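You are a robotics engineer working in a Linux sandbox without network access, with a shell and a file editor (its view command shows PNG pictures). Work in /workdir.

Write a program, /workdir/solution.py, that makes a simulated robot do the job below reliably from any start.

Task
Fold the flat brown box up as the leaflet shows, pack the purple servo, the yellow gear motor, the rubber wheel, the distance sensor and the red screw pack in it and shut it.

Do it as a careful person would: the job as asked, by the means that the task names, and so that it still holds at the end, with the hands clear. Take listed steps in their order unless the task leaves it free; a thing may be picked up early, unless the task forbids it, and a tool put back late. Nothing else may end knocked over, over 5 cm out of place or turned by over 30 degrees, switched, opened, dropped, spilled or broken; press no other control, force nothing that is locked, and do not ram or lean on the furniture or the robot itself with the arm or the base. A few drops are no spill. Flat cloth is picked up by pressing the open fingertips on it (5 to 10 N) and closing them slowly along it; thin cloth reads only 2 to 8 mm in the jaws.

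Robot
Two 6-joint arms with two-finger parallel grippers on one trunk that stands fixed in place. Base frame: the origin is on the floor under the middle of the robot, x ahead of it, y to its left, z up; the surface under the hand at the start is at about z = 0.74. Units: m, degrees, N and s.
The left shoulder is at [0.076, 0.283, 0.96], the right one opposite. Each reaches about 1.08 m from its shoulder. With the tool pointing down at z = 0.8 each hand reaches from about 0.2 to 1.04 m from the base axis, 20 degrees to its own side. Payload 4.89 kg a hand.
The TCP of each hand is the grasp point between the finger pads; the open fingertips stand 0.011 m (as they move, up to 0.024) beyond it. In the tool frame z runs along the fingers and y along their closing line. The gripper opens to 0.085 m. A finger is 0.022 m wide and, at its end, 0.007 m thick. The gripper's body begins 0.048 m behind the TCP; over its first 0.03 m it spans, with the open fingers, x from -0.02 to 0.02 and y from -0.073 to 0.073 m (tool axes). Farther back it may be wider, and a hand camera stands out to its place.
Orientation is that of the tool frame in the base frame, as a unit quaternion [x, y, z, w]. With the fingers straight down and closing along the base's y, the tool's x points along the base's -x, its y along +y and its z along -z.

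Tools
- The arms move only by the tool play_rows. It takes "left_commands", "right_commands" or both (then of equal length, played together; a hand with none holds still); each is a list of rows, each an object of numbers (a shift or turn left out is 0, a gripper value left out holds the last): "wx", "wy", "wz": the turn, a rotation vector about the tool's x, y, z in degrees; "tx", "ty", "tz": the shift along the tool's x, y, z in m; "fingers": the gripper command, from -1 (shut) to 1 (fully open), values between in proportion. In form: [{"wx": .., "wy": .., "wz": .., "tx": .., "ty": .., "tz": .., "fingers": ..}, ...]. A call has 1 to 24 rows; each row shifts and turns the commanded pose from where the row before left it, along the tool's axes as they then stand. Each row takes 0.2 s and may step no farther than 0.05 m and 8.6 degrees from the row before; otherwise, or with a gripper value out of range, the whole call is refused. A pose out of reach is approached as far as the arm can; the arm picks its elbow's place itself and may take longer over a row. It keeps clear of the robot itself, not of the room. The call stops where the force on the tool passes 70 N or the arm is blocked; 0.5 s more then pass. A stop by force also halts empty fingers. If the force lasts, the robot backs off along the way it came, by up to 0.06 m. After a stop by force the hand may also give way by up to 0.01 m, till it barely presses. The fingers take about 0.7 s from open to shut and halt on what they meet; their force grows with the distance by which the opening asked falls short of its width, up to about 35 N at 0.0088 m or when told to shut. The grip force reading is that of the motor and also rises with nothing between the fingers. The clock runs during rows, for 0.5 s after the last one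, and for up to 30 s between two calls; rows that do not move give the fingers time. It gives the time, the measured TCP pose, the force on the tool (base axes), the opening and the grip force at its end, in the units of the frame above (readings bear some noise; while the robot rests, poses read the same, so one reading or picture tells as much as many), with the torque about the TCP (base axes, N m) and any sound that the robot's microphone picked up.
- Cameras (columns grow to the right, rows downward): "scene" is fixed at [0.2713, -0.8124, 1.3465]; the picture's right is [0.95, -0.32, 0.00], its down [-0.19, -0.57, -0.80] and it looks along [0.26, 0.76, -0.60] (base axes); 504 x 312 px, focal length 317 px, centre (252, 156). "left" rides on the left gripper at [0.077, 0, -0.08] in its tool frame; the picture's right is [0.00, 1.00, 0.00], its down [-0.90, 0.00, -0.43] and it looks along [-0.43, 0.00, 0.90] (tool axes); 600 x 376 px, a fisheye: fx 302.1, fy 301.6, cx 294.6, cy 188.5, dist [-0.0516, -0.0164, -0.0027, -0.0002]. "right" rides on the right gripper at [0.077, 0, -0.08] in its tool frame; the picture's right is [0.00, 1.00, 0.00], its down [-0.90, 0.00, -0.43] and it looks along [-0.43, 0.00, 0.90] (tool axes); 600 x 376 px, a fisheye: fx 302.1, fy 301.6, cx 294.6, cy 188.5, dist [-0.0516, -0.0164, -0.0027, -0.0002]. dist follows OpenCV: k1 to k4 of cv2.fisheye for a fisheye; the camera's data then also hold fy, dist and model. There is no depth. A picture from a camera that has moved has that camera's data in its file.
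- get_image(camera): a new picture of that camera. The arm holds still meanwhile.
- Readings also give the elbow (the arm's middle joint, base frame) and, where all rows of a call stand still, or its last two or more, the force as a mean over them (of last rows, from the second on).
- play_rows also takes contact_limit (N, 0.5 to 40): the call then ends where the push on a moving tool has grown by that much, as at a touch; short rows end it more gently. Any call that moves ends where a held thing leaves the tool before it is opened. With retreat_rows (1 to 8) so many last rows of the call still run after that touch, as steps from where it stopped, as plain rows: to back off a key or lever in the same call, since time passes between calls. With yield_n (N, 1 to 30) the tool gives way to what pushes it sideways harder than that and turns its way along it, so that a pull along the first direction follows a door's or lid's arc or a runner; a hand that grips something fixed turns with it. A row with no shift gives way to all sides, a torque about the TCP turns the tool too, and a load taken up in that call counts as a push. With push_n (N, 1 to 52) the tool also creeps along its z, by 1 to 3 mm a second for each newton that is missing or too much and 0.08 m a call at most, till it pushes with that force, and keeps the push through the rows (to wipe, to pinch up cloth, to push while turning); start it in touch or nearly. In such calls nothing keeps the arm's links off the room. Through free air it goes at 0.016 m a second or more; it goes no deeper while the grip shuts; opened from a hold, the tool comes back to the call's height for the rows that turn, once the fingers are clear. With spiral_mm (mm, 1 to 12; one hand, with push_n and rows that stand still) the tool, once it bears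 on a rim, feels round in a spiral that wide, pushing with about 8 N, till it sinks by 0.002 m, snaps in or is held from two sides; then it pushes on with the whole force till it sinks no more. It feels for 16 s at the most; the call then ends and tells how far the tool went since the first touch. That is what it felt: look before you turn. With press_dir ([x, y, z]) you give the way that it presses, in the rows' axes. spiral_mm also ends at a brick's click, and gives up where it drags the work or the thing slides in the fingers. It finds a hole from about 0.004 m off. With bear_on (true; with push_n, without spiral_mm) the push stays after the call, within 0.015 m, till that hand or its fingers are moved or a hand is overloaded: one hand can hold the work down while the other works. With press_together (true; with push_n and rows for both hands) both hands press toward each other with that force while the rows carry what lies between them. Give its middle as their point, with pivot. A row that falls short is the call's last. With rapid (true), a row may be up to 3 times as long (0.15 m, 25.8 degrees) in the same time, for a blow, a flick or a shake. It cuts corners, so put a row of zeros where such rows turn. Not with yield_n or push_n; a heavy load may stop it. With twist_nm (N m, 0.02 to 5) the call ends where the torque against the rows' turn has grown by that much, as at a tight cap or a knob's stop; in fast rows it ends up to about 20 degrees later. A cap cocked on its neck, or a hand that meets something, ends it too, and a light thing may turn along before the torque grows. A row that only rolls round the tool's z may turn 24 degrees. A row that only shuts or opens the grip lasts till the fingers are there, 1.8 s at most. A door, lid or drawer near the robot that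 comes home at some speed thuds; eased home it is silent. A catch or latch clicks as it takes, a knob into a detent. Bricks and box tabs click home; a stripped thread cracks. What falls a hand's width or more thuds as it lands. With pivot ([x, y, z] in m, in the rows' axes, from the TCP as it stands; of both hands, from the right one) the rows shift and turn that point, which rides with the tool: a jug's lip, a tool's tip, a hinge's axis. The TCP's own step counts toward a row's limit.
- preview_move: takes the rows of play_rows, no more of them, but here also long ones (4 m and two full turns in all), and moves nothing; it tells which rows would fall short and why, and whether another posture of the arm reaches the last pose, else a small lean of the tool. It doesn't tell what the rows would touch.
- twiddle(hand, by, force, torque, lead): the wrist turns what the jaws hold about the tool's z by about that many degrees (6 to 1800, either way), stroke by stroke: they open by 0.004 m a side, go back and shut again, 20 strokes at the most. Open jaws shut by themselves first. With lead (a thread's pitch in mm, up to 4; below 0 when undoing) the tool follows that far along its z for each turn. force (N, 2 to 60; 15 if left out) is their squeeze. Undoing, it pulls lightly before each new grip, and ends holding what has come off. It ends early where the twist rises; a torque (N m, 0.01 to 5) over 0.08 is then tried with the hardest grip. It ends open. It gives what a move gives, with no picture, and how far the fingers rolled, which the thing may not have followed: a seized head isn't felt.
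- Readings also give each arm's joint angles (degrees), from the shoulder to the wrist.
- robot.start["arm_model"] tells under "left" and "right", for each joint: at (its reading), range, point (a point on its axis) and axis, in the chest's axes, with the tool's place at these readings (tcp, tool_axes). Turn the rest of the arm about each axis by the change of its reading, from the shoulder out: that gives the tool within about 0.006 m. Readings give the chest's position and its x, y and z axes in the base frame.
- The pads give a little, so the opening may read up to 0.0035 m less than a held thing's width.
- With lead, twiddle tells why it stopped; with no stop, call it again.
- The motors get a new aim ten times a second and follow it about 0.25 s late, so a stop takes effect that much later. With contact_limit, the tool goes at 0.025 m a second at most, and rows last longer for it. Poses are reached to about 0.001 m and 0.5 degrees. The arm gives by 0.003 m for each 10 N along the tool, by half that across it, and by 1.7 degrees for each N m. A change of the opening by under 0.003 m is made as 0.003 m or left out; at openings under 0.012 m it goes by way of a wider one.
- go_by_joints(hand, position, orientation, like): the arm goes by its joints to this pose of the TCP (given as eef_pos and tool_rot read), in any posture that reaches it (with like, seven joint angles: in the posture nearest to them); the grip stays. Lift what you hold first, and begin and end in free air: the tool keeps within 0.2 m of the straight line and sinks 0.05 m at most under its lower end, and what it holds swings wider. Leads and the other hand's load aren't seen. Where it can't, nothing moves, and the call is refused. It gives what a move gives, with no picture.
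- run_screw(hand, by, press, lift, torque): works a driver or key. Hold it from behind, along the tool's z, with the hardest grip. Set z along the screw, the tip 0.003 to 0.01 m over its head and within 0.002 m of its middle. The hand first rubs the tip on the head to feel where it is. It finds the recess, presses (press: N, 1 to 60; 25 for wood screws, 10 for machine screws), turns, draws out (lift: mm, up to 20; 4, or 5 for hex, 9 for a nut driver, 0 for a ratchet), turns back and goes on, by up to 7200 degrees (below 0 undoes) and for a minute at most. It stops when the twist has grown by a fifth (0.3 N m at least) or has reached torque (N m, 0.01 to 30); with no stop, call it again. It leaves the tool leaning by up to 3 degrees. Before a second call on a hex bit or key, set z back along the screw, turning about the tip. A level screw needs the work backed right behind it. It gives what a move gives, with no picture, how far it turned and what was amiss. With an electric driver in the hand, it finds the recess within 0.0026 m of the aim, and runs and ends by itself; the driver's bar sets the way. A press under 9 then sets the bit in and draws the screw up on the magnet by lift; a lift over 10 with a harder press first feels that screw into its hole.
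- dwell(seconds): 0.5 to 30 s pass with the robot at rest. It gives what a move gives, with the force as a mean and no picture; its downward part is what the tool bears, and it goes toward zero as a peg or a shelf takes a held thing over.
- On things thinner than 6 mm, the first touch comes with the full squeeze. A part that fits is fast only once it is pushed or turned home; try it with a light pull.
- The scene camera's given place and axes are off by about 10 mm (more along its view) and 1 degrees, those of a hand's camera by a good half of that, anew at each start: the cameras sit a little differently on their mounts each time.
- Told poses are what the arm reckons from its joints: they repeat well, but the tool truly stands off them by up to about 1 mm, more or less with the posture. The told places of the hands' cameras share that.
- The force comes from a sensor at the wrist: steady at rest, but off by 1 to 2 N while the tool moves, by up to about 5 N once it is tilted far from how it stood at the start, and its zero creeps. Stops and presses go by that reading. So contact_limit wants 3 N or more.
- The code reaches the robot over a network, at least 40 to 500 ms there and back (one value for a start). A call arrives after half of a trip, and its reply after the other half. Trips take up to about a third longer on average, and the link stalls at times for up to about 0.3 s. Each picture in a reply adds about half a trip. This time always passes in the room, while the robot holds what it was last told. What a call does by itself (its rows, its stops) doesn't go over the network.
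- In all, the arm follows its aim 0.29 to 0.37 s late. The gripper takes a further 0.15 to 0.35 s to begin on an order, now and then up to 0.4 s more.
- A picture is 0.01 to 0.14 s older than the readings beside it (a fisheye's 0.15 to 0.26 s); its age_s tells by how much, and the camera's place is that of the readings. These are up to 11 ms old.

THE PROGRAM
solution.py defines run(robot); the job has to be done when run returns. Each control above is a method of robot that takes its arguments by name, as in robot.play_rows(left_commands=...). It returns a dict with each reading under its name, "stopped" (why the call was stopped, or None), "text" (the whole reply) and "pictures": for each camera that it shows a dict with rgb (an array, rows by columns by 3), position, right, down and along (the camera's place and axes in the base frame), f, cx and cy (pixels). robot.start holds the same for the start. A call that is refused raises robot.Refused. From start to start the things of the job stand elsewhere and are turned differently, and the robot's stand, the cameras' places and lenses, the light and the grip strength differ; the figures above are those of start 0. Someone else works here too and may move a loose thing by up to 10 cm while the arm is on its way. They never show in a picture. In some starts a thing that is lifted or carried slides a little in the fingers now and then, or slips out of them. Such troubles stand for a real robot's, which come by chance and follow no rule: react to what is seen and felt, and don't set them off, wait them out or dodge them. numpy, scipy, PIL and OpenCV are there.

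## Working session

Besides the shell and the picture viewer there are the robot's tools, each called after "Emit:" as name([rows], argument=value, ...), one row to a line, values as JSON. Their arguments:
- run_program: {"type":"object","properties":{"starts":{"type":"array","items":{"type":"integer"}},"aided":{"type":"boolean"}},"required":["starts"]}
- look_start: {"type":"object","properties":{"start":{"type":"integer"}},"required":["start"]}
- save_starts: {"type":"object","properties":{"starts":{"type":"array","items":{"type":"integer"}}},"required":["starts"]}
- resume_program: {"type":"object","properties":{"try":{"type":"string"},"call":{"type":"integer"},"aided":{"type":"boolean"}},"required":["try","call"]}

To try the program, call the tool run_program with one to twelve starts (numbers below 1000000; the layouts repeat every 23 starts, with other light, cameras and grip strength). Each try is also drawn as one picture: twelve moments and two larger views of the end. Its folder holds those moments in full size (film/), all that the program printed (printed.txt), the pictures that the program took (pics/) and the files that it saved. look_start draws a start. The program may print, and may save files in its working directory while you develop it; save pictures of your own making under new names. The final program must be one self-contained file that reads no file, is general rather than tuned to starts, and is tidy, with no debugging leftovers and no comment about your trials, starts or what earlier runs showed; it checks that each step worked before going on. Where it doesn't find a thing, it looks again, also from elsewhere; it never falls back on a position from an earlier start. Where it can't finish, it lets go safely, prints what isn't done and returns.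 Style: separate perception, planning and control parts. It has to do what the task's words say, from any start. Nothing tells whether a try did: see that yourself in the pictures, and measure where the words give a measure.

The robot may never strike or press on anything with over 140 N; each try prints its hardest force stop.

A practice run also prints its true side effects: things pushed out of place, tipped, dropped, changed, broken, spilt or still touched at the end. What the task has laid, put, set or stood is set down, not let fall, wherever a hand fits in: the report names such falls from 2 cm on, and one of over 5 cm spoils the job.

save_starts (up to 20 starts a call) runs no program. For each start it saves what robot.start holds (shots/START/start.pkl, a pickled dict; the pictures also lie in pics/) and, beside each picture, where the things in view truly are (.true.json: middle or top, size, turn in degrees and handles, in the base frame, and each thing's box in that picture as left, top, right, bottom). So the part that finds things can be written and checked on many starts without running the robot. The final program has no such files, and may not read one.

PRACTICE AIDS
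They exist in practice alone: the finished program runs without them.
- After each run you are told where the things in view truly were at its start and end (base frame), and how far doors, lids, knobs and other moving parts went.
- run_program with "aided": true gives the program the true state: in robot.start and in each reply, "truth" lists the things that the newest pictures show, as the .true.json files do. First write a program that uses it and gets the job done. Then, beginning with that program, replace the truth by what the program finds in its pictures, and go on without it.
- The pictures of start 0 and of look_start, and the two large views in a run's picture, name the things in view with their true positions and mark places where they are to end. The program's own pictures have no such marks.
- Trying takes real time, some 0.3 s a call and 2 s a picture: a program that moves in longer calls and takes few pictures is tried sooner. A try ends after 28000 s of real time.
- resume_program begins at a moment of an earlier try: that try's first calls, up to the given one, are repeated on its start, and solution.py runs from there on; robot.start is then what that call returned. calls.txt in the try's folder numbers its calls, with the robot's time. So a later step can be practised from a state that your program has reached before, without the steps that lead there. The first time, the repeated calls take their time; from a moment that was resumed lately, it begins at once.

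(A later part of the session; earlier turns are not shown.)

Emit:
resume_program(try="019_start0", call=82, aided=true)

```text
start 0: the program ran to its end; ended at 330 s after 91 calls; force stops 0; side effects: spares is still touched; picture: runs/031_start0/film.png
truly, at the start (base frame, m): flat brown box middle [0.423, -0.108, 0.741], turned 172.0 degrees; purple servo middle [0.495, 0.162, 0.75], turned 114.0 degrees; flat brown box inside top [0.423, -0.11, 0.743], turned 172.0 degrees; yellow gear motor middle [0.727, 0.214, 0.749], turned 131.0 degrees; rubber wheel middle [0.597, 0.21, 0.749], turned 67.0 degrees; distance sensor middle [0.707, 0.032, 0.749], turned -121.0 degrees; red screw pack middle [0.629, -0.004, 0.749], turned 67.0 degrees; box leaflet middle [0.817, -0.257, 0.873], turned -87.0 degrees; flat brown box left back ear middle [0.519, -0.235, 0.741], turned to 0.0 degrees (shut 90.0, open 0.0); flat brown box left side middle [0.535, -0.124, 0.741], turned to -0.0 degrees (shut 90.0, open 0.0); flat brown box left lid wing middle [0.494, -0.345, 0.741], turned to 0.0 degrees (shut 90.0, open 0.0); flat brown box left front ear middle [0.551, -0.013, 0.741], turned to -0.0 degrees (shut 90.0, open 0.0); flat brown box back wall middle [0.407, -0.221, 0.741], turned to -0.0 degrees (shut 90.0, open 0.0); flat brown box lid middle [0.392, -0.327, 0.741], turned to 0.0 degrees (shut 90.0, open 0.0); flat brown box inner wall middle [0.447, 0.063, 0.741], turned to -0.0 degrees (shut 90.0, open 0.0); flat brown box lid flap middle [0.378, -0.43, 0.741], turned to 0.0 degrees (shut 90.0, open 0.0)
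truly, at the end (base frame, m): flat brown box middle [0.434, -0.112, 0.741], turned 171.0 degrees; flat brown box inside top [0.434, -0.114, 0.743], turned 171.0 degrees; yellow gear motor middle [0.727, 0.214, 0.749], turned 131.0 degrees; rubber wheel middle [0.597, 0.21, 0.749], turned 67.0 degrees; distance sensor middle [0.707, 0.032, 0.749], turned -121.0 degrees; red screw pack middle [0.629, -0.004, 0.749], turned 67.0 degrees; flat brown box inner wall middle [0.447, -0.033, 0.769], turned to 98.5 degrees (shut 90.0, open 0.0); flat brown box lid middle [0.4, -0.331, 0.741], turned to -0.0 degrees (shut 90.0, open 0.0); flat brown box wall top middle [0.447, -0.03, 0.795], turned to 80.6 degrees (shut 90.0, open 0.0); flat brown box right front ear middle [0.39, -0.021, 0.769], turned to 89.6 degrees (shut 90.0, open 0.0); flat brown box left front ear middle [0.504, -0.039, 0.769], turned to 89.6 degrees (shut 90.0, open 0.0); flat brown box right side middle [0.348, -0.098, 0.768], turned to 88.7 degrees (shut 90.0, open 0.0); flat brown box right lid wing middle [0.319, -0.321, 0.762], turned to 91.7 degrees (shut 90.0, open 0.0); flat brown box left side middle [0.52, -0.126, 0.768], turned to 88.7 degrees (shut 90.0, open 0.0); flat brown box back wall middle [0.417, -0.224, 0.741], turned to 0.1 degrees (shut 90.0, open 0.0); flat brown box left lid wing middle [0.501, -0.35, 0.743], turned to 4.9 degrees (shut 90.0, open 0.0)
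truly, parts that move: flat brown box left back ear turns from 90 (shut) to 0 (open) degrees: 0 at the start, -24 to 162.1 on the way, 84.6 at the end; flat brown box left side turns from 90 (shut) to 0 (open) degrees: -0 at the start, -0 to 88.7 on the way, 88.7 at the end; flat brown box left lid wing turns from 90 (shut) to 0 (open) degrees: 0 at the start, 0 to 4.9 on the way, 4.9 at the end; flat brown box left front ear turns from 90 (shut) to 0 (open) degrees: -0 at the start, -0 to 89.6 on the way, 89.6 at the end; flat brown box back wall turns from 90 (shut) to 0 (open) degrees: -0 at the start, -0.2 to 0.6 on the way, 0.1 at the end; flat brown box lid turns from 90 (shut) to 0 (open) degrees: 0 at the start, -0.5 to 0.2 on the way, -0 at the end; flat brown box inner wall turns from 90 (shut) to 0 (open) degrees: -0 at the start, -0 to 99.4 on the way, 98.5 at the end; flat brown box lid flap turns from 90 (shut) to 0 (open) degrees: 0 at the start, -0.1 to 0.4 on the way, 0.4 at the end
frame 427.0,-108.4,-7.8 5
hold l -0.2,25.4,6.1 F -8.5,4.9,34.5
ear r -63.0,-51.4,15.1 F 0.8,-0.3,-0.2
   max rbe=165 iw=99 fw=90 wt=80 rs=89 rfe=90 ls=89 lbe=-24
   free rbe=86 iw=99 fw=90 wt=80 rfe=90 ls=89 rs=89
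ear r 61.8,-51.9,15.2 F -1.2,-0.4,-0.6
   max lbe=162 iw=99 fw=90 wt=80 ls=89 rfe=90 rs=89 rbe=86
   free lbe=85 iw=99 fw=90 wt=80 rfe=90 ls=89 rs=89
hold l -10.7,-170.5,7.1 F -10.5,9.8,45.6
lift r 120.3,-234.1,30.5 F -0.1,0.3,-0.5
lift r 120.1,-234.3,30.4 F -0.1,0.2,-0.2
lift r 120.0,-234.6,30.6 F 0.0,-0.2,-0.8
lift r 120.0,-234.3,30.7 F -0.2,0.1,-0.3
lift r -0.1,-340.0,32.9 F 0.1,0.0,-0.7
lift r 0.5,-340.3,33.0 F -0.2,0.1,-0.5
lift r -0.2,-339.7,32.6 F -0.6,-0.1,-0.1
lift r -0.0,-339.9,32.6 F -0.5,0.0,-0.4
frame 430.6,-111.1,-8.8 4
hold r 26.0,-253.4,5.4 F -8.2,3.1,42.9
lift l -120.6,-225.5,31.7 F -1.1,1.6,-0.1
lift l -124.0,-225.6,32.3 F -11.1,1.9,3.0
over l -59.7,-225.8,10.0 F -0.6,0.4,3.9
   max rlw=169 llw=5 rbe=86 lbe=85 rs=89 iw=99 ([0.433, -0.112], 171.0, 0)
   free rlw=92 llw=5 rbe=86 lbe=85 rs=89 iw=99 ([0.434, -0.112], 171.0, 0)
hold l 0.1,18.9,6.3 F -8.4,4.0,32.1
frame 433.6,-111.6,-9.0 4
in r -0.1,-262.0,75.1 F -0.7,-1.0,-0.3
    rlw=92 llw=5 ([0.434, -0.112], 171.0, 0)
in r -0.5,-195.1,74.8 F -0.3,-1.1,-0.6
    rlw=92 llw=5 ([0.434, -0.112], 171.0, 0)
in r -0.6,-158.6,7.4 F -0.4,-1.0,-0.6
    rlw=92 llw=5 ([0.434, -0.112], 171.0, 0)
(92, 0, -5, 30) r -0.8,-94.5,37.8 F -0.5,-0.9,-1.0
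    rlw=92 llw=5 ([0.434, -0.112], 171.0, 0)
   free rlw=92 llw=5 ([0.434, -0.112], 171.0, 0)
```

```bash
cd /workdir; ls; ls dev runs | head -120
```

```text
__pycache__
dev
pics
runs
shots
solution.py
start0
dev:
base0.py
base1.py
caps0.py
ctl.py
e1.py
e10.py
e11.py
e12.py
e13.py
e14.py
e15.py
e16.py
e17.py
e2.py
e3.py
e4.py
e5.py
e6.py
e7.py
e8.py
e9.py
exp.py
kin.py
last.sh
lid0.py
mk.sh
model0.py
mont.py
p0_head.py
vis0.py

runs:
003_start0
004_start0
005_start4
006_start0
007_start0
008_start0
009_start0
010_start0
011_start0
012_start0
013_start0
014_start0
015_start0
016_start0
017_start0
018_start0
019_start0
020_start0
021_start0
022_start0
023_start0
024_start0
025_start0
026_start0
027_start0
028_start0
029_start0
030_start0
031_start0
```

```bash
cd /workdir/dev; cat p0_head.py kin.py ctl.py
```

```text
"""Fold a flat mailer box, pack five parts into it and shut it, with two arms.

All lengths are millimetres, all angles degrees. The box frame has its origin in
the middle of the box's floor on the table: a runs across the box, b toward its
front wall, z up. A hand's pose is that of its closed fingertips.
"""
import itertools
import math
from collections import namedtuple

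import cv2
import numpy as np
from scipy.optimize import least_squares
from scipy.spatial.transform import Rotation

X, Y, Z = np.eye(3)
HANDS = ("left", "right")
Pose = namedtuple("Pose", "p R")


class Trouble(Exception):
    """A step could not be done."""


def other(hand):
    return "right" if hand == "left" else "left"


def sin(angle):
    return np.sin(np.radians(angle))


def cos(angle):
    return np.cos(np.radians(angle))


def unit(v):
    return v / np.maximum(np.linalg.norm(v, axis=-1, keepdims=True), 1e-12)


def wrap(angle):
    return (angle + 180.0) % 360.0 - 180.0


def turn(axis, angle):
    return Rotation.from_rotvec(unit(np.asarray(axis, float)) * math.radians(angle)).as_matrix()


def heading(angle):
    return np.array([cos(angle), sin(angle), 0.0])


def azimuth(v):
    return math.degrees(math.atan2(v[1], v[0]))


def attitude(camera, lean=0.0, toward=0.0):
    """Fingers down, the camera at an azimuth, the wrist leaning toward another one."""
    upright = np.column_stack([heading(camera), heading(camera - 90.0), -Z])
    return turn(heading(toward + 90.0), lean) @ upright


class Frame:
    """A level frame: an origin and a turn about the vertical."""

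    def __init__(self, origin, angle):
        self.origin = np.array(origin, float)
        self.angle = float(angle)
        self.R = turn(Z, angle)

    def point(self, local):
        return self.origin + np.asarray(local, float) @ self.R.T

    def local(self, point):
        return (np.asarray(point, float) - self.origin) @ self.R

    def pose(self, local, R):
        return Pose(self.point(local), self.R @ R)


TIP = 24.0          # closed fingertips beyond the TCP
MAX_GAP = 85.0


class Arm:
    """Kinematics of one arm in its elbow-up posture, and its body as spheres."""

    def __init__(self, model, chest, side):
        point = np.array(model["point"]) * 1000 + chest
        self.side = side
        self.base = point[0]
        self.upper = np.linalg.norm(np.cross(point[3] - point[1], model["axis"][1]))
        self.fore = np.linalg.norm(point[4] - point[3])
        self.offset = abs((point[5] - point[0]) @ np.array(model["axis"][1]))
        self.wrist = np.hypot(*(point[6] - point[5])[:2])
        self.tool = point[5][2] - model["tcp"][2] * 1000 - chest[2] + TIP
        self.range = np.delete(np.array(model["range"]), 2, axis=0)

    def solve(self, p, R):
        """Joint angles, the chain's points and the spare reach for arrays of poses."""
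        along = R[..., 2]
        centre = p - self.tool * along
        d = centre - self.base
        radius = np.maximum(np.hypot(d[..., 0], d[..., 1]), self.offset + 1)
        psi = np.arctan2(d[..., 1], d[..., 0]) + self.side * np.arcsin(self.offset / radius)
        out = np.stack([np.cos(psi), np.sin(psi), 0 * psi], -1)
        inward = -self.side * np.cross(Z, out)
        w = unit(np.cross(along, np.cross(Z, out)))
        knee = centre - self.wrist * w
        r, z = np.sum((knee - self.base) * out, -1), (knee - self.base)[..., 2]
        span = np.hypot(r, z)
        bend = np.arccos(np.clip((span**2 - self.upper**2 - self.fore**2) / (2 * self.upper * self.fore), -1, 1))
        lift = np.arctan2(r, z) - np.arctan2(self.fore * np.sin(bend), self.upper + self.fore * np.cos(bend))
        pitch = lift + bend + np.pi / 2 - np.arctan2(np.sum(w * out, -1), w[..., 2])
        swing = np.arccos(np.clip(np.sum(along * inward, -1), -1, 1))
        roll = self.side * np.arctan2(-np.sum(w * R[..., 1], -1), -np.sum(w * R[..., 0], -1))
        joints = np.degrees(np.stack([-self.side * psi, lift, bend, pitch, swing, roll], -1))
        elbow = self.base + self.upper * (np.sin(lift)[..., None] * out + np.cos(lift)[..., None] * Z)
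        chain = dict(inward=inward, elbow=elbow, knee=knee, centre=centre, w=w)
        return joints, chain, self.upper + self.fore - span

    def posed(self, p, along, roll):
        """The pose with the given fingertip place, finger direction and last joint angle."""
        w = self.solve(p, np.column_stack([X, Y, along]))[1]["w"]
        x = turn(along, -self.side * roll) @ -w
        return Pose(p, np.column_stack([x, np.cross(along, x), along]))

    def between(self, start, end, count):
        """Poses on a straight line, with the last joint turning the way its range allows."""
        rolls = [self.solve(*pose)[0][5] for pose in (start, end)]
        return [self.posed(start.p + s * (end.p - start.p),
                           unit(start.R[:, 2] + s * (end.R[:, 2] - start.R[:, 2])),
                           rolls[0] + s * (rolls[1] - rolls[0]))
                for s in np.linspace(0, 1, count + 1)[1:]]


def shortening(gap):
    """How far the fingertips draw back as the jaws open."""
    return 57.0 - math.sqrt(57.0**2 - (gap / 2 - 5.5)**2)


class Hands:
    """Moves the hands by rows and keeps track of what they were told."""

    def __init__(self, robot):
        self.robot = robot
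        self.reading = robot.start
        self.aim = {hand: self.pose(hand) for hand in HANDS}
        self.opening = {hand: self.gap(hand) for hand in HANDS}

    def pose(self, hand):
        R = Rotation.from_quat(self.reading[hand + "_tool_rot"]).as_matrix()
        return Pose(np.array(self.reading[hand + "_eef_pos"]) * 1000 + TIP * R[:, 2], R)

    def force(self, hand):
        return np.array(self.reading[hand + "_force"])

    def gap(self, hand):
        return self.reading[hand + "_finger_gap"] * 1000

    def play(self, hand, rows, **options):
        for first in range(0, len(rows), 24):
            self.reading = self.robot.play_rows(**{hand + "_commands": rows[first:first + 24]}, **options)
            if self.reading["stopped"]:
                return False
        return True

    def follow(self, hand, poses, step=40.0, rest=0, gaps=None, **options):
        """Passes through the poses; tells whether it got to the last without a stop."""
        rows, last = [], self.aim[hand]
        for k, pose in enumerate(poses):
            leg = rows_between(last, pose, step)
            if gaps is not None and gaps[k] != self.opening[hand]:
                for row, gap in zip(leg, np.linspace(self.opening[hand], gaps[k], len(leg) + 1)[1:]):
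                    row["fingers"] = float(2 * gap / MAX_GAP - 1)
                self.opening[hand] = gaps[k]
            rows += leg
            last = pose
        done = self.play(hand, rows + [{}] * rest, **options)
        self.aim[hand] = last if done else self.pose(hand)
        return done

    def shift(self, hand, by, **options):
        return self.follow(hand, [Pose(self.aim[hand].p + by, self.aim[hand].R)], **options)

    def set_gap(self, hand, gap):
        self.play(hand, [{"fingers": float(np.clip(2 * gap / MAX_GAP - 1, -1, 1))}])
        self.opening[hand] = gap

    def bear_down(self, hand, force):
        """Presses straight down and keeps that push while the other hand works."""
        down = [float(v) for v in self.pose(hand).R.T @ -Z]
        self.play(hand, [{}] * 10, push_n=force, press_dir=down, bear_on=True)
        self.aim[hand] = self.pose(hand)


def rows_between(start, end, step):
    a, b = (pose.p - TIP * pose.R[:, 2] for pose in (start, end))
    twist = Rotation.from_matrix(start.R.T @ end.R).as_rotvec()
    count = max(1, math.ceil(np.linalg.norm(b - a) / step - 1e-6),
                math.ceil(math.degrees(np.linalg.norm(twist)) / 8.0))
    rows, R = [], start.R
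    for _ in range(count):
        values = [*(R.T @ (b - a) / count / 1000), *np.degrees(twist / count)]
        rows.append({key: float(v) for key, v in zip(("tx", "ty", "tz", "wx", "wy", "wz"), values)})
        R = R @ Rotation.from_rotvec(twist / count).as_matrix()
    return rows
```

```bash
cd /workdir/dev; cat model0.py exp.py lid0.py mk.sh last.sh; cat e17.py
```

```text
ARM_MODEL = {'left': {'at': [-6.53, -1.35, 0.0, 104.91, 103.58, 89.99, -6.55], 'range': [[-170.0, 170.0], [-95.0, 112.0], [0.0, 0.0], [2.0, 164.0], [-66.0, 273.0], [-170.0, 170.0], [-175.0, 175.0]], 'point': [[0.06, 0.42, 0.0], [0.0757, 0.2829, 0.0], [0.0757, 0.2829, 0.0], [0.0509, 0.4119, 0.4249], [0.4295, 0.4553, 0.333], [0.4439, 0.3291, 0.333], [0.5433, 0.3404, 0.233]], 'axis': [[0.0, 0.0, -1.0], [-0.1138, 0.9935, 0.0], [0.0, 0.0, 0.0], [-0.1138, 0.9935, 0.0], [0.1138, -0.9935, 0.0], [0.9935, 0.1138, 0.0004], [-0.0004, 0.0002, 1.0]], 'slides': [False, False, False, False, False, False, False], 'tcp': [0.5434, 0.3404, 0.091], 'tool_axes': [[-1.0, 0.0004, -0.0004], [0.0004, 1.0, -0.0002], [0.0004, -0.0002, -1.0]]}, 'right': {'at': [1.82, 24.19, 0.0, 82.29, 106.49, 90.0, 1.82], 'range': [[-170.0, 170.0], [-95.0, 112.0], [0.0, 0.0], [2.0, 164.0], [-66.0, 273.0], [-170.0, 170.0], [-175.0, 175.0]], 'point': [[0.06, -0.42, 0.0], [0.0556, -0.2821, 0.0], [0.0556, -0.2821, 0.0], [0.2339, -0.4075, 0.3877], [0.6096, -0.3955, 0.2764], [0.6055, -0.2686, 0.2764], [0.7055, -0.2654, 0.1764]], 'axis': [[0.0, 0.0, 1.0], [-0.0317, 0.9995, 0.0], [0.0, 0.0, 0.0], [-0.0317, 0.9995, 0.0], [0.0317, -0.9995, 0.0], [-0.9995, -0.0317, -0.0001], [0.0001, 0.0001, -1.0]], 'slides': [False, False, False, False, False, False, False], 'tcp': [0.7055, -0.2654, 0.0344], 'tool_axes': [[-1.0, 0.0, -0.0001], [0.0, 1.0, 0.0001],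 [0.0001, 0.0001, -1.0]]}}

np.set_printoptions(suppress=True, linewidth=200, precision=1)
def f1(v): return ','.join(f'{u:.1f}' for u in v)
class Lab:
    def __init__(s, robot, org=(423, -108), th=-7.93):
        s.robot = robot; s.H = Hands(robot); s.F = Frame([*org, 740], th)
        s.A = {h: Arm(ARM_MODEL[h], np.array([0, 0, 960.]), 1 if h == 'left' else -1) for h in HANDS}
        s.ang = {}
    def tip(s, h): return s.F.local(s.H.pose(h).p)
    def aim(s, h): return s.F.local(s.H.aim[h].p)
    def R(s, h): return s.F.R.T @ s.H.aim[h].R
    def force(s, h): return s.H.force(h) @ s.F.R
    def show(s, h, tag=''):
        x = [l[:60] for l in s.H.reading['text'].split('\n') if not l.startswith(('t:', 'left', 'right', 'chest', 'stops so'))]
        print(f"{tag} {h[0]} {f1(s.tip(h))} F {f1(s.force(h))}", *x)
    def path(s, h, pts, R=None, tag=None, **kw):
        R = s.R(h) if R is None else R
        ok = s.H.follow(h, [s.F.pose(p, R) for p in pts], **kw)
        if tag is not None or not ok and 'contact_limit' not in kw: s.show(h, tag or '')
        return ok
    def go(s, h, p, R=None, top=130):
        """up, over, down"""
        R = s.R(h) if R is None else R
        a = s.H.aim[h]; e = s.F.pose(p, R)
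        z = max(top + 740, e.p[2])
        a1 = Pose(np.r_[a.p[:2], max(z, a.p[2])], a.R); e1 = Pose(np.r_[e.p[:2], z], e.R)
        n = max(2, int(abs(s.A[h].solve(*a1)[0][5] - s.A[h].solve(*e1)[0][5]) / 15))
        if not s.H.follow(h, [a1] + s.A[h].between(a1, e1, n) + [e], rest=1): s.show(h, "GO STOPPED")
        if np.linalg.norm(s.H.pose(h).p - e.p) > 5: s.show(h, 'GO OFF ' + f1(p)); print(s.H.reading['text'][-300:]); raise Trouble
    def hold(s, h, p, R, n=35, top=130):
        s.free(h); s.go(h, [p[0], p[1], 14], R, top); s.H.bear_down(h, n); s.show(h, 'hold')
    def free(s, h):
        if s.force(h)[2] > 10: s.H.shift(h, Z * 25, rest=1); s.H.aim[h] = s.H.pose(h)
    def pic(s, cam='scene', tag='', only=None):
        r = s.robot.get_image(camera=cam)
        if 'truth' in r:
            a = {''.join(w[0] for w in t['name'][15:].split()): t['now'] for t in r['truth'] if 'now' in t and t['name'].startswith('flat')}
            s.ang.update(a); s.truth = r['truth']
            print('  ', tag, ' '.join(f'{k}={v:.0f}' for k, v in a.items() if abs(v) > 0.6 and (only is None or k in only)), *[(t['centre'][:2], t['yaw'], t['tilt']) for t in r['truth'] if t['name'] == 'flat brown box' and (t['yaw'] != 172 or t['tilt'])])
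        return r
    def fold(s, h, hinge, out, L, R, final, pre=6.5, first=50, tries=4, lever=41, n=13, step=2.5):
        """hinge: point on hinge line (a,b); out: azimuth of panel direction"""
        o = heading(out); c = np.array([*hinge, 11 * abs(R[2, 0]) + 6.35 * abs(R[2, 1])]); 
        def edge(t, pre, dz): return c + o * (10.5 + (L - pre) * cos(t) + 1.5 * sin(t)) + Z * (dz + (L - pre * 0.9) * sin(t))
        if s.aim(h)[2] > 10: s.go(h, c + o * (L + 17) + Z * 6, R)
        for k in range(tries):
            s.path(h, [c + o * (L + 15) + Z * 0.5], step=8)
            s.path(h, [c + o * (L + 10) + Z * 0.3, edge(0, pre, -2.5)], step=2.5, rest=1)
            s.path(h, [edge(t, pre if t < 25 else pre - (t - 25) * 0.12, -2.5) for t in np.linspace(0, first, n)[1:]], step=step, rest=2, tag='lift')
            if np.linalg.norm(s.force(h)) > 2.0: break
            s.path(h, [c + o * (L + 22) + Z * s.aim(h)[2], c + o * (L + 20) + Z * 6])
        else: return False
        z0 = s.aim(h)[2]
        pts = [c + o * (10.8 + (L - 3) * cos(t) + 1.5 * sin(t)) + Z * (z0 + (lever + 1.5 - z0) * (t - first) / (90 - first)) for t in np.linspace(first, 90, 6)[1:-1]]
        face = lambda t: c + o * (11 + lever * cos(t) + 1.5 * sin(t)) + Z * (1.5 + lever * sin(t) - 1.5 * cos(t))
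        pts += [face(t) for t in np.linspace(90, final, 8)]
        s.path(h, pts, step=5, rest=2, tag='over')
        s.pic(h, 'max')
        s.path(h, [face(t) + Z * 2 for t in np.linspace(final, 90, 5)] + [face(90) + o * 22], step=8)
        s.pic(h, 'free')
        return True
    def ear(s, h, sa, sb, R, final=160, rho=42, z=20, top=130):
        c = np.array([sa * 90, sb * 83.3, z])
        at = lambda e: c + rho * np.array([-sa * sin(e - 21.6), sb * cos(e - 21.6), 0])
        s.go(h, at(-35), R, top)
        s.path(h, [at(e) for e in np.linspace(-35, final, 16)[1:]], step=9, rest=2, tag='ear')
        s.pic(h, 'max')
        s.path(h, [at(e) for e in np.linspace(final, 55, 8)[1:]], step=14)
        s.pic(h, 'free')
    def refit(s, cam='scene'):
        r = s.robot.get_image(camera=cam)
        M = {'left side': (86.5, 0), 'right side': (-86.5, 0), 'front wall': (0, 86.5), 'back wall': (0, -86.5)}
        P, Q = [], []
        for t in r['truth']:
            if t['name'] == 'flat brown box': P.append((0, 0)); Q.append(t['centre'][:2]); yaw = t['yaw']
            if t['name'][15:] in M: P.append(M[t['name'][15:]]); Q.append(t['pivot'][:2])
        P = np.array(P, float); Q = np.array(Q) * 1000
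        f = lambda x: np.r_[(P @ turn(Z, x[2])[:2, :2].T + x[:2] - Q).ravel(), wrap(x[2] + 180 - yaw)]
        x = least_squares(f, [*Q[0], yaw - 180]).x
        s.F = Frame([x[0], x[1], 740], wrap(x[2])); print('frame', f1(x), len(P))
    def grip(s, h, g): s.H.set_gap(h, g)
    def lift(s, h, hinge, out, L, R, pre=6.5, first=50, n=6, tries=4, need=2.0, sag=0.9):
        o = heading(out); c = np.array([*hinge, 0.])
        def edge(t, pre, dz): return c + o * (10.5 + (L - pre) * cos(t) + 1.5 * sin(t)) + Z * (dz + (L - pre * sag) * sin(t))
        s.go(h, c + o * (L + 17) + Z * 6, R)
        for k in range(tries):
            s.path(h, [c + o * (L + 15) + Z * 0.5], step=8)
            s.path(h, [c + o * (L + 10) + Z * 0.3, edge(0, pre, -2.5)], step=2.5, rest=1)
            s.path(h, [edge(t, pre if t < 25 else pre - (t - 25) * 0.12, -2.5) for t in np.linspace(0, first, n)[1:]], step=30, rest=2, tag='lift')
            if np.linalg.norm(s.force(h)) > need: return True
            s.path(h, [c + o * (L + 22) + Z * s.aim(h)[2], c + o * (L + 20) + Z * 6])
        return False
    def strad(s, h, states, cam=180, a=0, tag=None, first=False, **kw):
        P = []
        for b, z, g, lam in states:
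            u = np.array([0, -cos(lam), sin(lam)]); f = np.array([0, -sin(lam), -cos(lam)])
            P.append((np.array([a, b, z]) + u * g / 2 + f * shortening(g), attitude(cam, lam, 90)))
        if first: return s.go(h, *P[0], top=170)
        s.H.follow(h, [s.F.pose(*p) for p in P], gaps=[q[2] for q in states], **kw)
        s.show(h, f'{tag} gap {s.H.gap(h):.1f} {s.H.reading[h + "_grasp_force"]:.0f}N')
    def prev(s, legs, full=False):
        """legs: list of (hand, p, R) in box frame"""
        import time
        last = dict(s.H.aim); rows = {h: [] for h in HANDS}
        for h, p, R in legs:
            e = s.F.pose(p, R); a = last[h]
            d = a.R.T @ ((e.p - TIP * e.R[:, 2]) - (a.p - TIP * a.R[:, 2])) / 1000
            w = Rotation.from_matrix(a.R.T @ e.R).as_rotvec(degrees=True)
            rows[h].append({k: float(v) for k, v in zip(("tx", "ty", "tz", "wx", "wy", "wz"), [*d, *w])}); rows[other(h)].append({}); last[h] = e
        t = time.time()
        r = s.robot.preview_move(left_commands=rows['left'], right_commands=rows['right'])
        print(f'{time.time() - t:.1f}s', {k: v for k, v in r.items() if k != 'text'} if full else '', r['text'])
        return r
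CAM = 180
def lidpose(be, s_, r, lam, pre=0):
    A = be + s_
    E = np.array([0, -86.5 - 53.2 * cos(be) - r * cos(A) - (1.5 - pre) * sin(A), 1.5 + 53.2 * sin(be) + r * sin(A) - (1.5 - pre) * cos(A)])
    n = np.array([0, sin(A), cos(A)]); f = np.array([0, cos(lam), sin(lam)]); up = np.array([0, -sin(lam), cos(lam)])
    c = max((6.35 * f, 13 * f + 6.5 * up, -6.35 * f), key=lambda v: v @ n)
    return E - c, attitude(CAM, lam, 270)
cd /workdir/dev; cat p0_head.py kin.py ctl.py model0.py exp.py $1 > ../solution.py; python3 -m py_compile ../solution.py
# usage: last.sh N cols scale [pattern]
cd $(ls -d /workdir/runs/* | tail -1)/pics; python3 /workdir/dev/mont.py $2 $3 n $(ls *$4*.png | tail -$1); pwd; tail -1 ../calls.txt
CAM = 180
def lidpose(be, s_, r, lam, pre=0):
    A = be + s_
    E = np.array([0, -86.5 - 53.2 * cos(be) - r * cos(A) - (1.5 - pre) * sin(A), 1.5 + 53.2 * sin(be) + r * sin(A) - (1.5 - pre) * cos(A)])
    n = np.array([0, sin(A), cos(A)]); f = np.array([0, cos(lam), sin(lam)]); up = np.array([0, -sin(lam), cos(lam)])
    c = max((6.35 * f, 13 * f + 6.5 * up, -6.35 * f), key=lambda v: v @ n)
    return E - c, attitude(CAM, lam, 270)

def run(robot):
    s = Lab(robot); K = ('bw', 'l', 'lf', 'llw', 'rlw')
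    s.refit(); s.grip('left', 0)
    s.free('right'); s.go('right', [0, -200, 130])
    s.hold('left', (0, 25), attitude(90, 20, 90), 35)
    h = 'right'
    s.ear(h, -1, -1, attitude(270, 10, 270), final=160, z=14)
    s.ear(h, 1, -1, attitude(270, 10, 270), final=160, z=14)
    s.go(h, [0, -400, 130], attitude(270))
    s.hold('left', (-10, -170), attitude(90, 25, 90), 45)
    s.fold(h, (82.5, -235), 0, 43.5, attitude(180), 172, n=6, step=20, lever=33, pre=5.5)
    s.fold(h, (0, -302.7), 270, 45.3, attitude(270), 92, n=6, step=20, lever=34, pre=5.5)
    s.path(h, [[0, -365, 40], [0, -365, 120]]); s.refit()
    s.free('left'); s.go('left', [-100, -100, 150], attitude(0))
    s.hold('right', (25, -255), attitude(270, 20, 300), 45)
    s.fold('left', (-82.5, -225), 180, 43.5, attitude(0, 20, 90), 174, n=6, step=20, lever=33, pre=5.5)
    s.hold('left', (0, 20), attitude(90, 20, 90), 30)
    s.free(h); s.go(h, [0, -370, 12], attitude(CAM, 42, 270), top=120); s.refit()
    def go(*st, cam='scene', step=10):
        s.H.follow(h, [s.F.pose(*lidpose(*q)) for q in st], step=step, rest=2); s.show(h, str(st[-1])); s.pic(cam, '', K)
    for pts in ([[0, -330, 12], [0, -300, 35], [0, -262, 75]], [[0, -225, 95], [0, -195, 75]], [[0, -175, 35], [0, -158, 7]]):
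        s.path(h, pts, step=10, rest=2, tag='in'); s.pic('scene', '', K)
    go((12, 60, 8, 42, 1), (25, 50, 6, 42, 2), (40, 40, 3, 42, 1), (55, 30, 0, 40), (70, 0, -3, 35), (92, 0, -5, 30), step=8)
    s.H.follow(h, [s.F.pose(*lidpose(*q)) for q in ((60, 0, -3, 35), (30, 10, 0, 40))], step=15); s.path(h, [[0, -200, 40]], step=20); s.pic('scene', 'free', K)
```

```bash
cd /workdir/dev; cat caps0.py; cat e9.py e10.py e11.py; cat e12.py e13.py e16.py; cat mont.py vis0.py
```

```text
exec(open('p0_head.py').read()+open('kin.py').read()+open('model0.py').read())
A={h:Arm(ARM_MODEL[h],np.array([0,0,960.]),1 if h=='left' else -1) for h in HANDS}
def caps(h,pose):
    a=A[h]; j,c,s=a.solve(*pose); n=c['inward']; B=a.base; E=c['elbow']; K=c['knee']; C=c['centre']; w=c['w']; al=pose.R[:,2]; x=pose.R[:,0]; y=pose.R[:,1]; p=pose.p
    u=unit(E-B); K0=K-127*n; f=unit(K0-(E+7*n))
    return {'base':(B-100*Z,B+20*Z,60),'shoulder':(B+38*n,B+158*n,60),'upper':(B+138*n,B+138*n+400*u,50),'elbow':(E+27*n,E+147*n,55),
      'fore':(E+7*n+10*f,E+7*n+390*f,38),'w1':(K0-20*n,K0+120*n,40),'w2':(K-10*w,K+110*w,40),'w3':(C-20*al,C+100*al,40),
      'body':(p-166*al,p-100*al,40),'links':(p-92*al-45*y,p-92*al+45*y,20),'cam':(p-120*al+80*x-20*y,p-120*al+80*x+20*y,20),'finger':(p-10*al,p-60*al,14)}
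def sd(a,b):
    s=np.linspace(0,1,60)[:,None]; P=a[0]+s*(a[1]-a[0]); Q=b[0]+s*(b[1]-b[0])
    return np.linalg.norm(P[:,None]-Q[None],axis=-1).min()-a[2]-b[2]
def report(L,R):
    l,r=caps('left',L),caps('right',R)
    d=sorted((round(sd(l[i],r[k])),i,k) for i in l for k in r); print('pair',d[:4])
    for h,c in (('l',l),('r',r)):
        d=sorted((round(sd(c[i],c[k])),i,k) for i in ('base','shoulder','upper') for k in ('w1','w2','w3','body','links','cam','finger')); print('  ',h,d[:3])
if __name__=='__main__':
    F=Frame([429.6,-110.9,740],-8.3); R=F.pose([25.8,-261.6,5.3],attitude(270,20,300))
    report(F.pose([-118.4,-149.1,141.6],attitude(180)),R)
    report(F.pose([-130.7,-180.8,136.2],attitude(180,18,90)),R)
    report(F.pose([-143,-215,8],attitude(180,25,90)),R)
    report(F.pose([-10,-170,7],attitude(90,25,90)),F.pose([-133.4,-244.2,130.1],attitude(180)))
    import glob,json
    for k in range(23):
        T={}
        for c in ('scene','left','right'):
            for t in json.load(open(f'../shots/{k}/pics/000_{c}.true.json'))['things']: T[t['name']]=t
        b=T['flat brown box']; G=Frame([b['centre'][0]*1000,b['centre'][1]*1000,740],wrap(b['yaw']-180)); l=T.get('box leaflet')
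        print(k,G.origin[:2].round(),G.angle,'near wing',G.point([-126,-235,0])[:2].round(),'flap',G.point([0,-348,0])[:2].round(),'leaf',l and (G.local(np.array(l['centre'])*1000)[:2].round(),round(wrap(l['yaw']-G.angle))))
def run(robot):
    s = Lab(robot); h = 'left'
    for k in HANDS: s.H.set_gap(k, 0)
    s.hold('right', (-45, -25), attitude(270, 22, 235), 45)
    s.fold(h, (86.5, -10), 0, 53.5, attitude(0), 163, n=6, step=20)
    s.go(h, [60, 160, 130], attitude(90))
    s.hold('right', (30, -30), attitude(270, 22, 290), 45)
    s.fold(h, (-86.5, -10), 180, 53.5, attitude(180), 163, n=6, step=20)
    s.go(h, [-60, 160, 130], attitude(90))
    s.hold('right', (0, -45), attitude(270, 22, 270), 45)
    s.refit()
    s.ear(h, -1, 1, attitude(90, 10, 90), final=140, z=14)
    s.ear(h, 1, 1, attitude(90, 10, 90), final=140, z=14)
    s.pic()
def run(robot):
    s = Lab(robot); h = 'left'
    s.path(h, [s.aim(h) * [1, 1, 0] + Z * 130]); s.refit()
    R = attitude(90); L = 109.5
    s.lift(h, (0, 86.5), 90, L, R, pre=4.5, first=45, need=1.5)
    s.pic(h)
    s.path(h, [[0, 165, 60], [0, 140, 50], [0, 120, 44], [0, 99.5, 40]], step=8, rest=2, tag='up'); s.pic(h); s.pic('right')
    s.path(h, [[0, 170, 40], [0, 200, 60], [0, 200, 130]], step=20); s.pic(h)
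def run(robot):
    s = Lab(robot); h = 'left'
    s.refit(); K = ('fw', 'wt', 'iw', 'ls', 'rs', 'lfe', 'rfe')
    s.go(h, [0, 205, 6], attitude(90)); s.path(h, [[0, 160, 6]], step=10)
    s.fold(h, (0, 86.5), 90, 55, attitude(90), 92, pre=3, n=6, step=20)
    s.path(h, [[0, 170, 42], [0, 190, 130]], step=20); s.pic(h, 'open', K)
    s.grip(h, 85)
    s.strad(h, [(165, 28, 85, 35)], first=True)
    for st in ([(125, 30, 85, 35), (105, 38, 85, 35), (88.5, 40, 85, 35)], [(88.5, 40, g, 35) for g in (78, 71, 64, 57, 50)], [(88.5, 38, 47, 25)], [(88.5, 34, 44, 15)],
               [(88.5, 26, 40, 5)], [(88.5, 18, g, 0) for g in (35, 30, 25, 20)], [(88.5, 16, 14, 0)]):
        s.strad(h, st, step=6, rest=2, tag='s'); s.pic('right', '', K)
    s.grip(h, 0); s.show(h, f'shut {s.H.gap(h):.1f}'); s.pic('right', '', K)
    s.grip(h, 30); s.path(h, [s.aim(h) + Z * 110]); s.pic(h, 'end')
def run(robot):
    s = Lab(robot)
    s.refit(); s.grip('left', 0)
    s.free('right'); s.go('right', [0, -200, 130])
    s.hold('left', (0, 25), attitude(90, 20, 90), 35)
    h = 'right'
    s.ear(h, -1, -1, attitude(270, 10, 270), final=160, z=14)
    s.ear(h, 1, -1, attitude(270, 10, 270), final=160, z=14)
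    s.go(h, [0, -400, 130], attitude(270))
    s.hold('left', (0, -190), attitude(90, 22, 90), 45)
    s.fold(h, (0, -302.7), 270, 45.3, attitude(270), 180, n=6, step=20, lever=34, pre=5.5)
    s.hold('left', (-10, -170), attitude(90, 25, 90), 45)
    s.fold(h, (82.5, -245), 0, 43.5, attitude(180), 175, n=6, step=20, lever=33, pre=5.5)
    s.fold(h, (-82.5, -245), 180, 43.5, attitude(180), 175, n=6, step=20, lever=33, pre=5.5)
    s.path(h, [s.aim(h) + Z * 80])
    s.pic()
def run(robot):
    s = Lab(robot, (429.6, -110.9), -8.3)
    s.fold('left', (-82.5, -215), 180, 43.5, attitude(0, 20, 90), 172, n=6, step=20, lever=33, pre=5.5)
    s.hold('left', (0, 20), attitude(90, 20, 90), 30)
    h = 'right'; s.free(h); s.refit()
    s.go(h, [0, -335, 8], attitude(270))
    s.lift(h, (0, -86.5), 270, 218, attitude(270), pre=3, first=40, n=9, need=0.7, sag=5)
    s.pic()
    s.path(h, [[0, -97.5 - 217 * cos(t), 205 * sin(t)] for t in np.linspace(40, 92, 8)], step=20, rest=2, tag='up'); s.pic()
    s.path(h, [[0, -300, 200], [0, -330, 230]], step=25); s.pic()
CAM = 0
def lidpose(be, s_, r, lam, pre=0):
    A = be + s_
    E = np.array([0, -86.5 - 53.2 * cos(be) - r * cos(A) - (1.5 - pre) * sin(A), 1.5 + 53.2 * sin(be) + r * sin(A) - (1.5 - pre) * cos(A)])
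    n = np.array([0, sin(A), cos(A)]); f = np.array([0, cos(lam), sin(lam)]); up = np.array([0, -sin(lam), cos(lam)])
    c = max((6.35 * f, 13 * f + 6.5 * up, -6.35 * f), key=lambda v: v @ n)
    return E - c, attitude(CAM, lam, 270)
def run(robot):
    s = Lab(robot, (436.5, -112.8), -8.6); h = 'right'; K = ('bw', 'l', 'lbe', 'rbe', 'lf', 'llw', 'rlw')
    global CAM; CAM = 180
    def go(*st, cam='scene', step=10):
        s.H.follow(h, [s.F.pose(*lidpose(*q)) for q in st], step=step, rest=2); s.show(h, str(st[-1])); s.pic(cam, '', K)
    s.free('left'); s.go('left', [0, 86, 66], attitude(90, 30, 90), top=110); s.H.bear_down('left', 22); s.show('left', 'hold'); s.refit('left')
    s.path(h, [[0, -200, 40]], step=20)
    go((33, 25, 3, 42), (55, 20, 0, 40), (70, 20, 3, 35), (91, 25, 8, 30))
    go((91, 35, 18, 20), (91, 50, 24, 10), step=5)
    go((91, 65, 30, 0), (91, 70, 70, 0))
    go((91, 73, 120, 0), (91, 80, 135, 0))
    go((91, 85, 135, 0), (91, 90, 135, 0), step=4)
    s.path(h, [s.aim(h) + Z * 20], step=4, rest=2, tag='off'); s.pic('scene', '', K)
    s.path(h, [s.aim(h) + Z * 100], step=20, rest=2, tag='off'); s.pic('scene', '', K)
import sys
from PIL import Image, ImageDraw
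def mont(files, out, cols=3, scale=1.0, rot=False):
    ims=[Image.open(f).convert('RGB') for f in files]
    if rot: ims=[i.rotate(180) for i in ims]
    ims=[i.resize((int(i.width*scale),int(i.height*scale)),Image.LANCZOS) for i in ims]
    w=max(i.width for i in ims);h=max(i.height for i in ims)
    W=Image.new('RGB',(w*min(cols,len(ims)),h*((len(ims)+cols-1)//cols)))
    for k,i in enumerate(ims):
        W.paste(i,((k%cols)*w,(k//cols)*h)); ImageDraw.Draw(W).text(((k%cols)*w+3,(k//cols)*h+3),files[k].split('/')[-1],fill=(255,255,0))
    W.save(out)
if __name__=='__main__':
    mont(sys.argv[4:], '/tmp/m.png', int(sys.argv[1]), float(sys.argv[2]), sys.argv[3]=='r')
import numpy as np, cv2, json, math
def load(path):
    c=json.load(open(path.replace('.png','.json')))
    c={k:(np.array(v) if isinstance(v,list) else v) for k,v in c.items()}
    c['rgb']=cv2.imread(path)[:,:,::-1].copy(); return c
def project(c,P):
    d=np.asarray(P,float)-c['position']
    x=d@c['right'];y=d@c['down'];z=d@c['along']
    if 'dist' in c:
        r=np.hypot(x,y)+1e-12; th=np.arctan2(r,z); k=c['dist']; t2=th*th
        td=th*(1+t2*(k[0]+t2*(k[1]+t2*(k[2]+t2*k[3]))))
        td=np.where(th>1.3,10,td)
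        return np.stack([c['f']*td*x/r+c['cx'],c['fy']*td*y/r+c['cy']],-1)
    z=np.maximum(z,1e-3)
    return np.stack([c['f']*x/z+c['cx'],c['f']*y/z+c['cy']],-1)
def rectify(c,org,th,ar,br,z,res):
    # image: columns = b, rows = a
    a=np.arange(ar[0],ar[1],res);b=np.arange(br[0],br[1],res)
    B,A=np.meshgrid(b,a);t=math.radians(th)
    P=np.stack([org[0]+A*math.cos(t)-B*math.sin(t),org[1]+A*math.sin(t)+B*math.cos(t),np.full_like(A,z)],-1)
    uv=project(c,P).astype(np.float32)
    return cv2.remap(c['rgb'],uv[...,0],uv[...,1],cv2.INTER_CUBIC)
```

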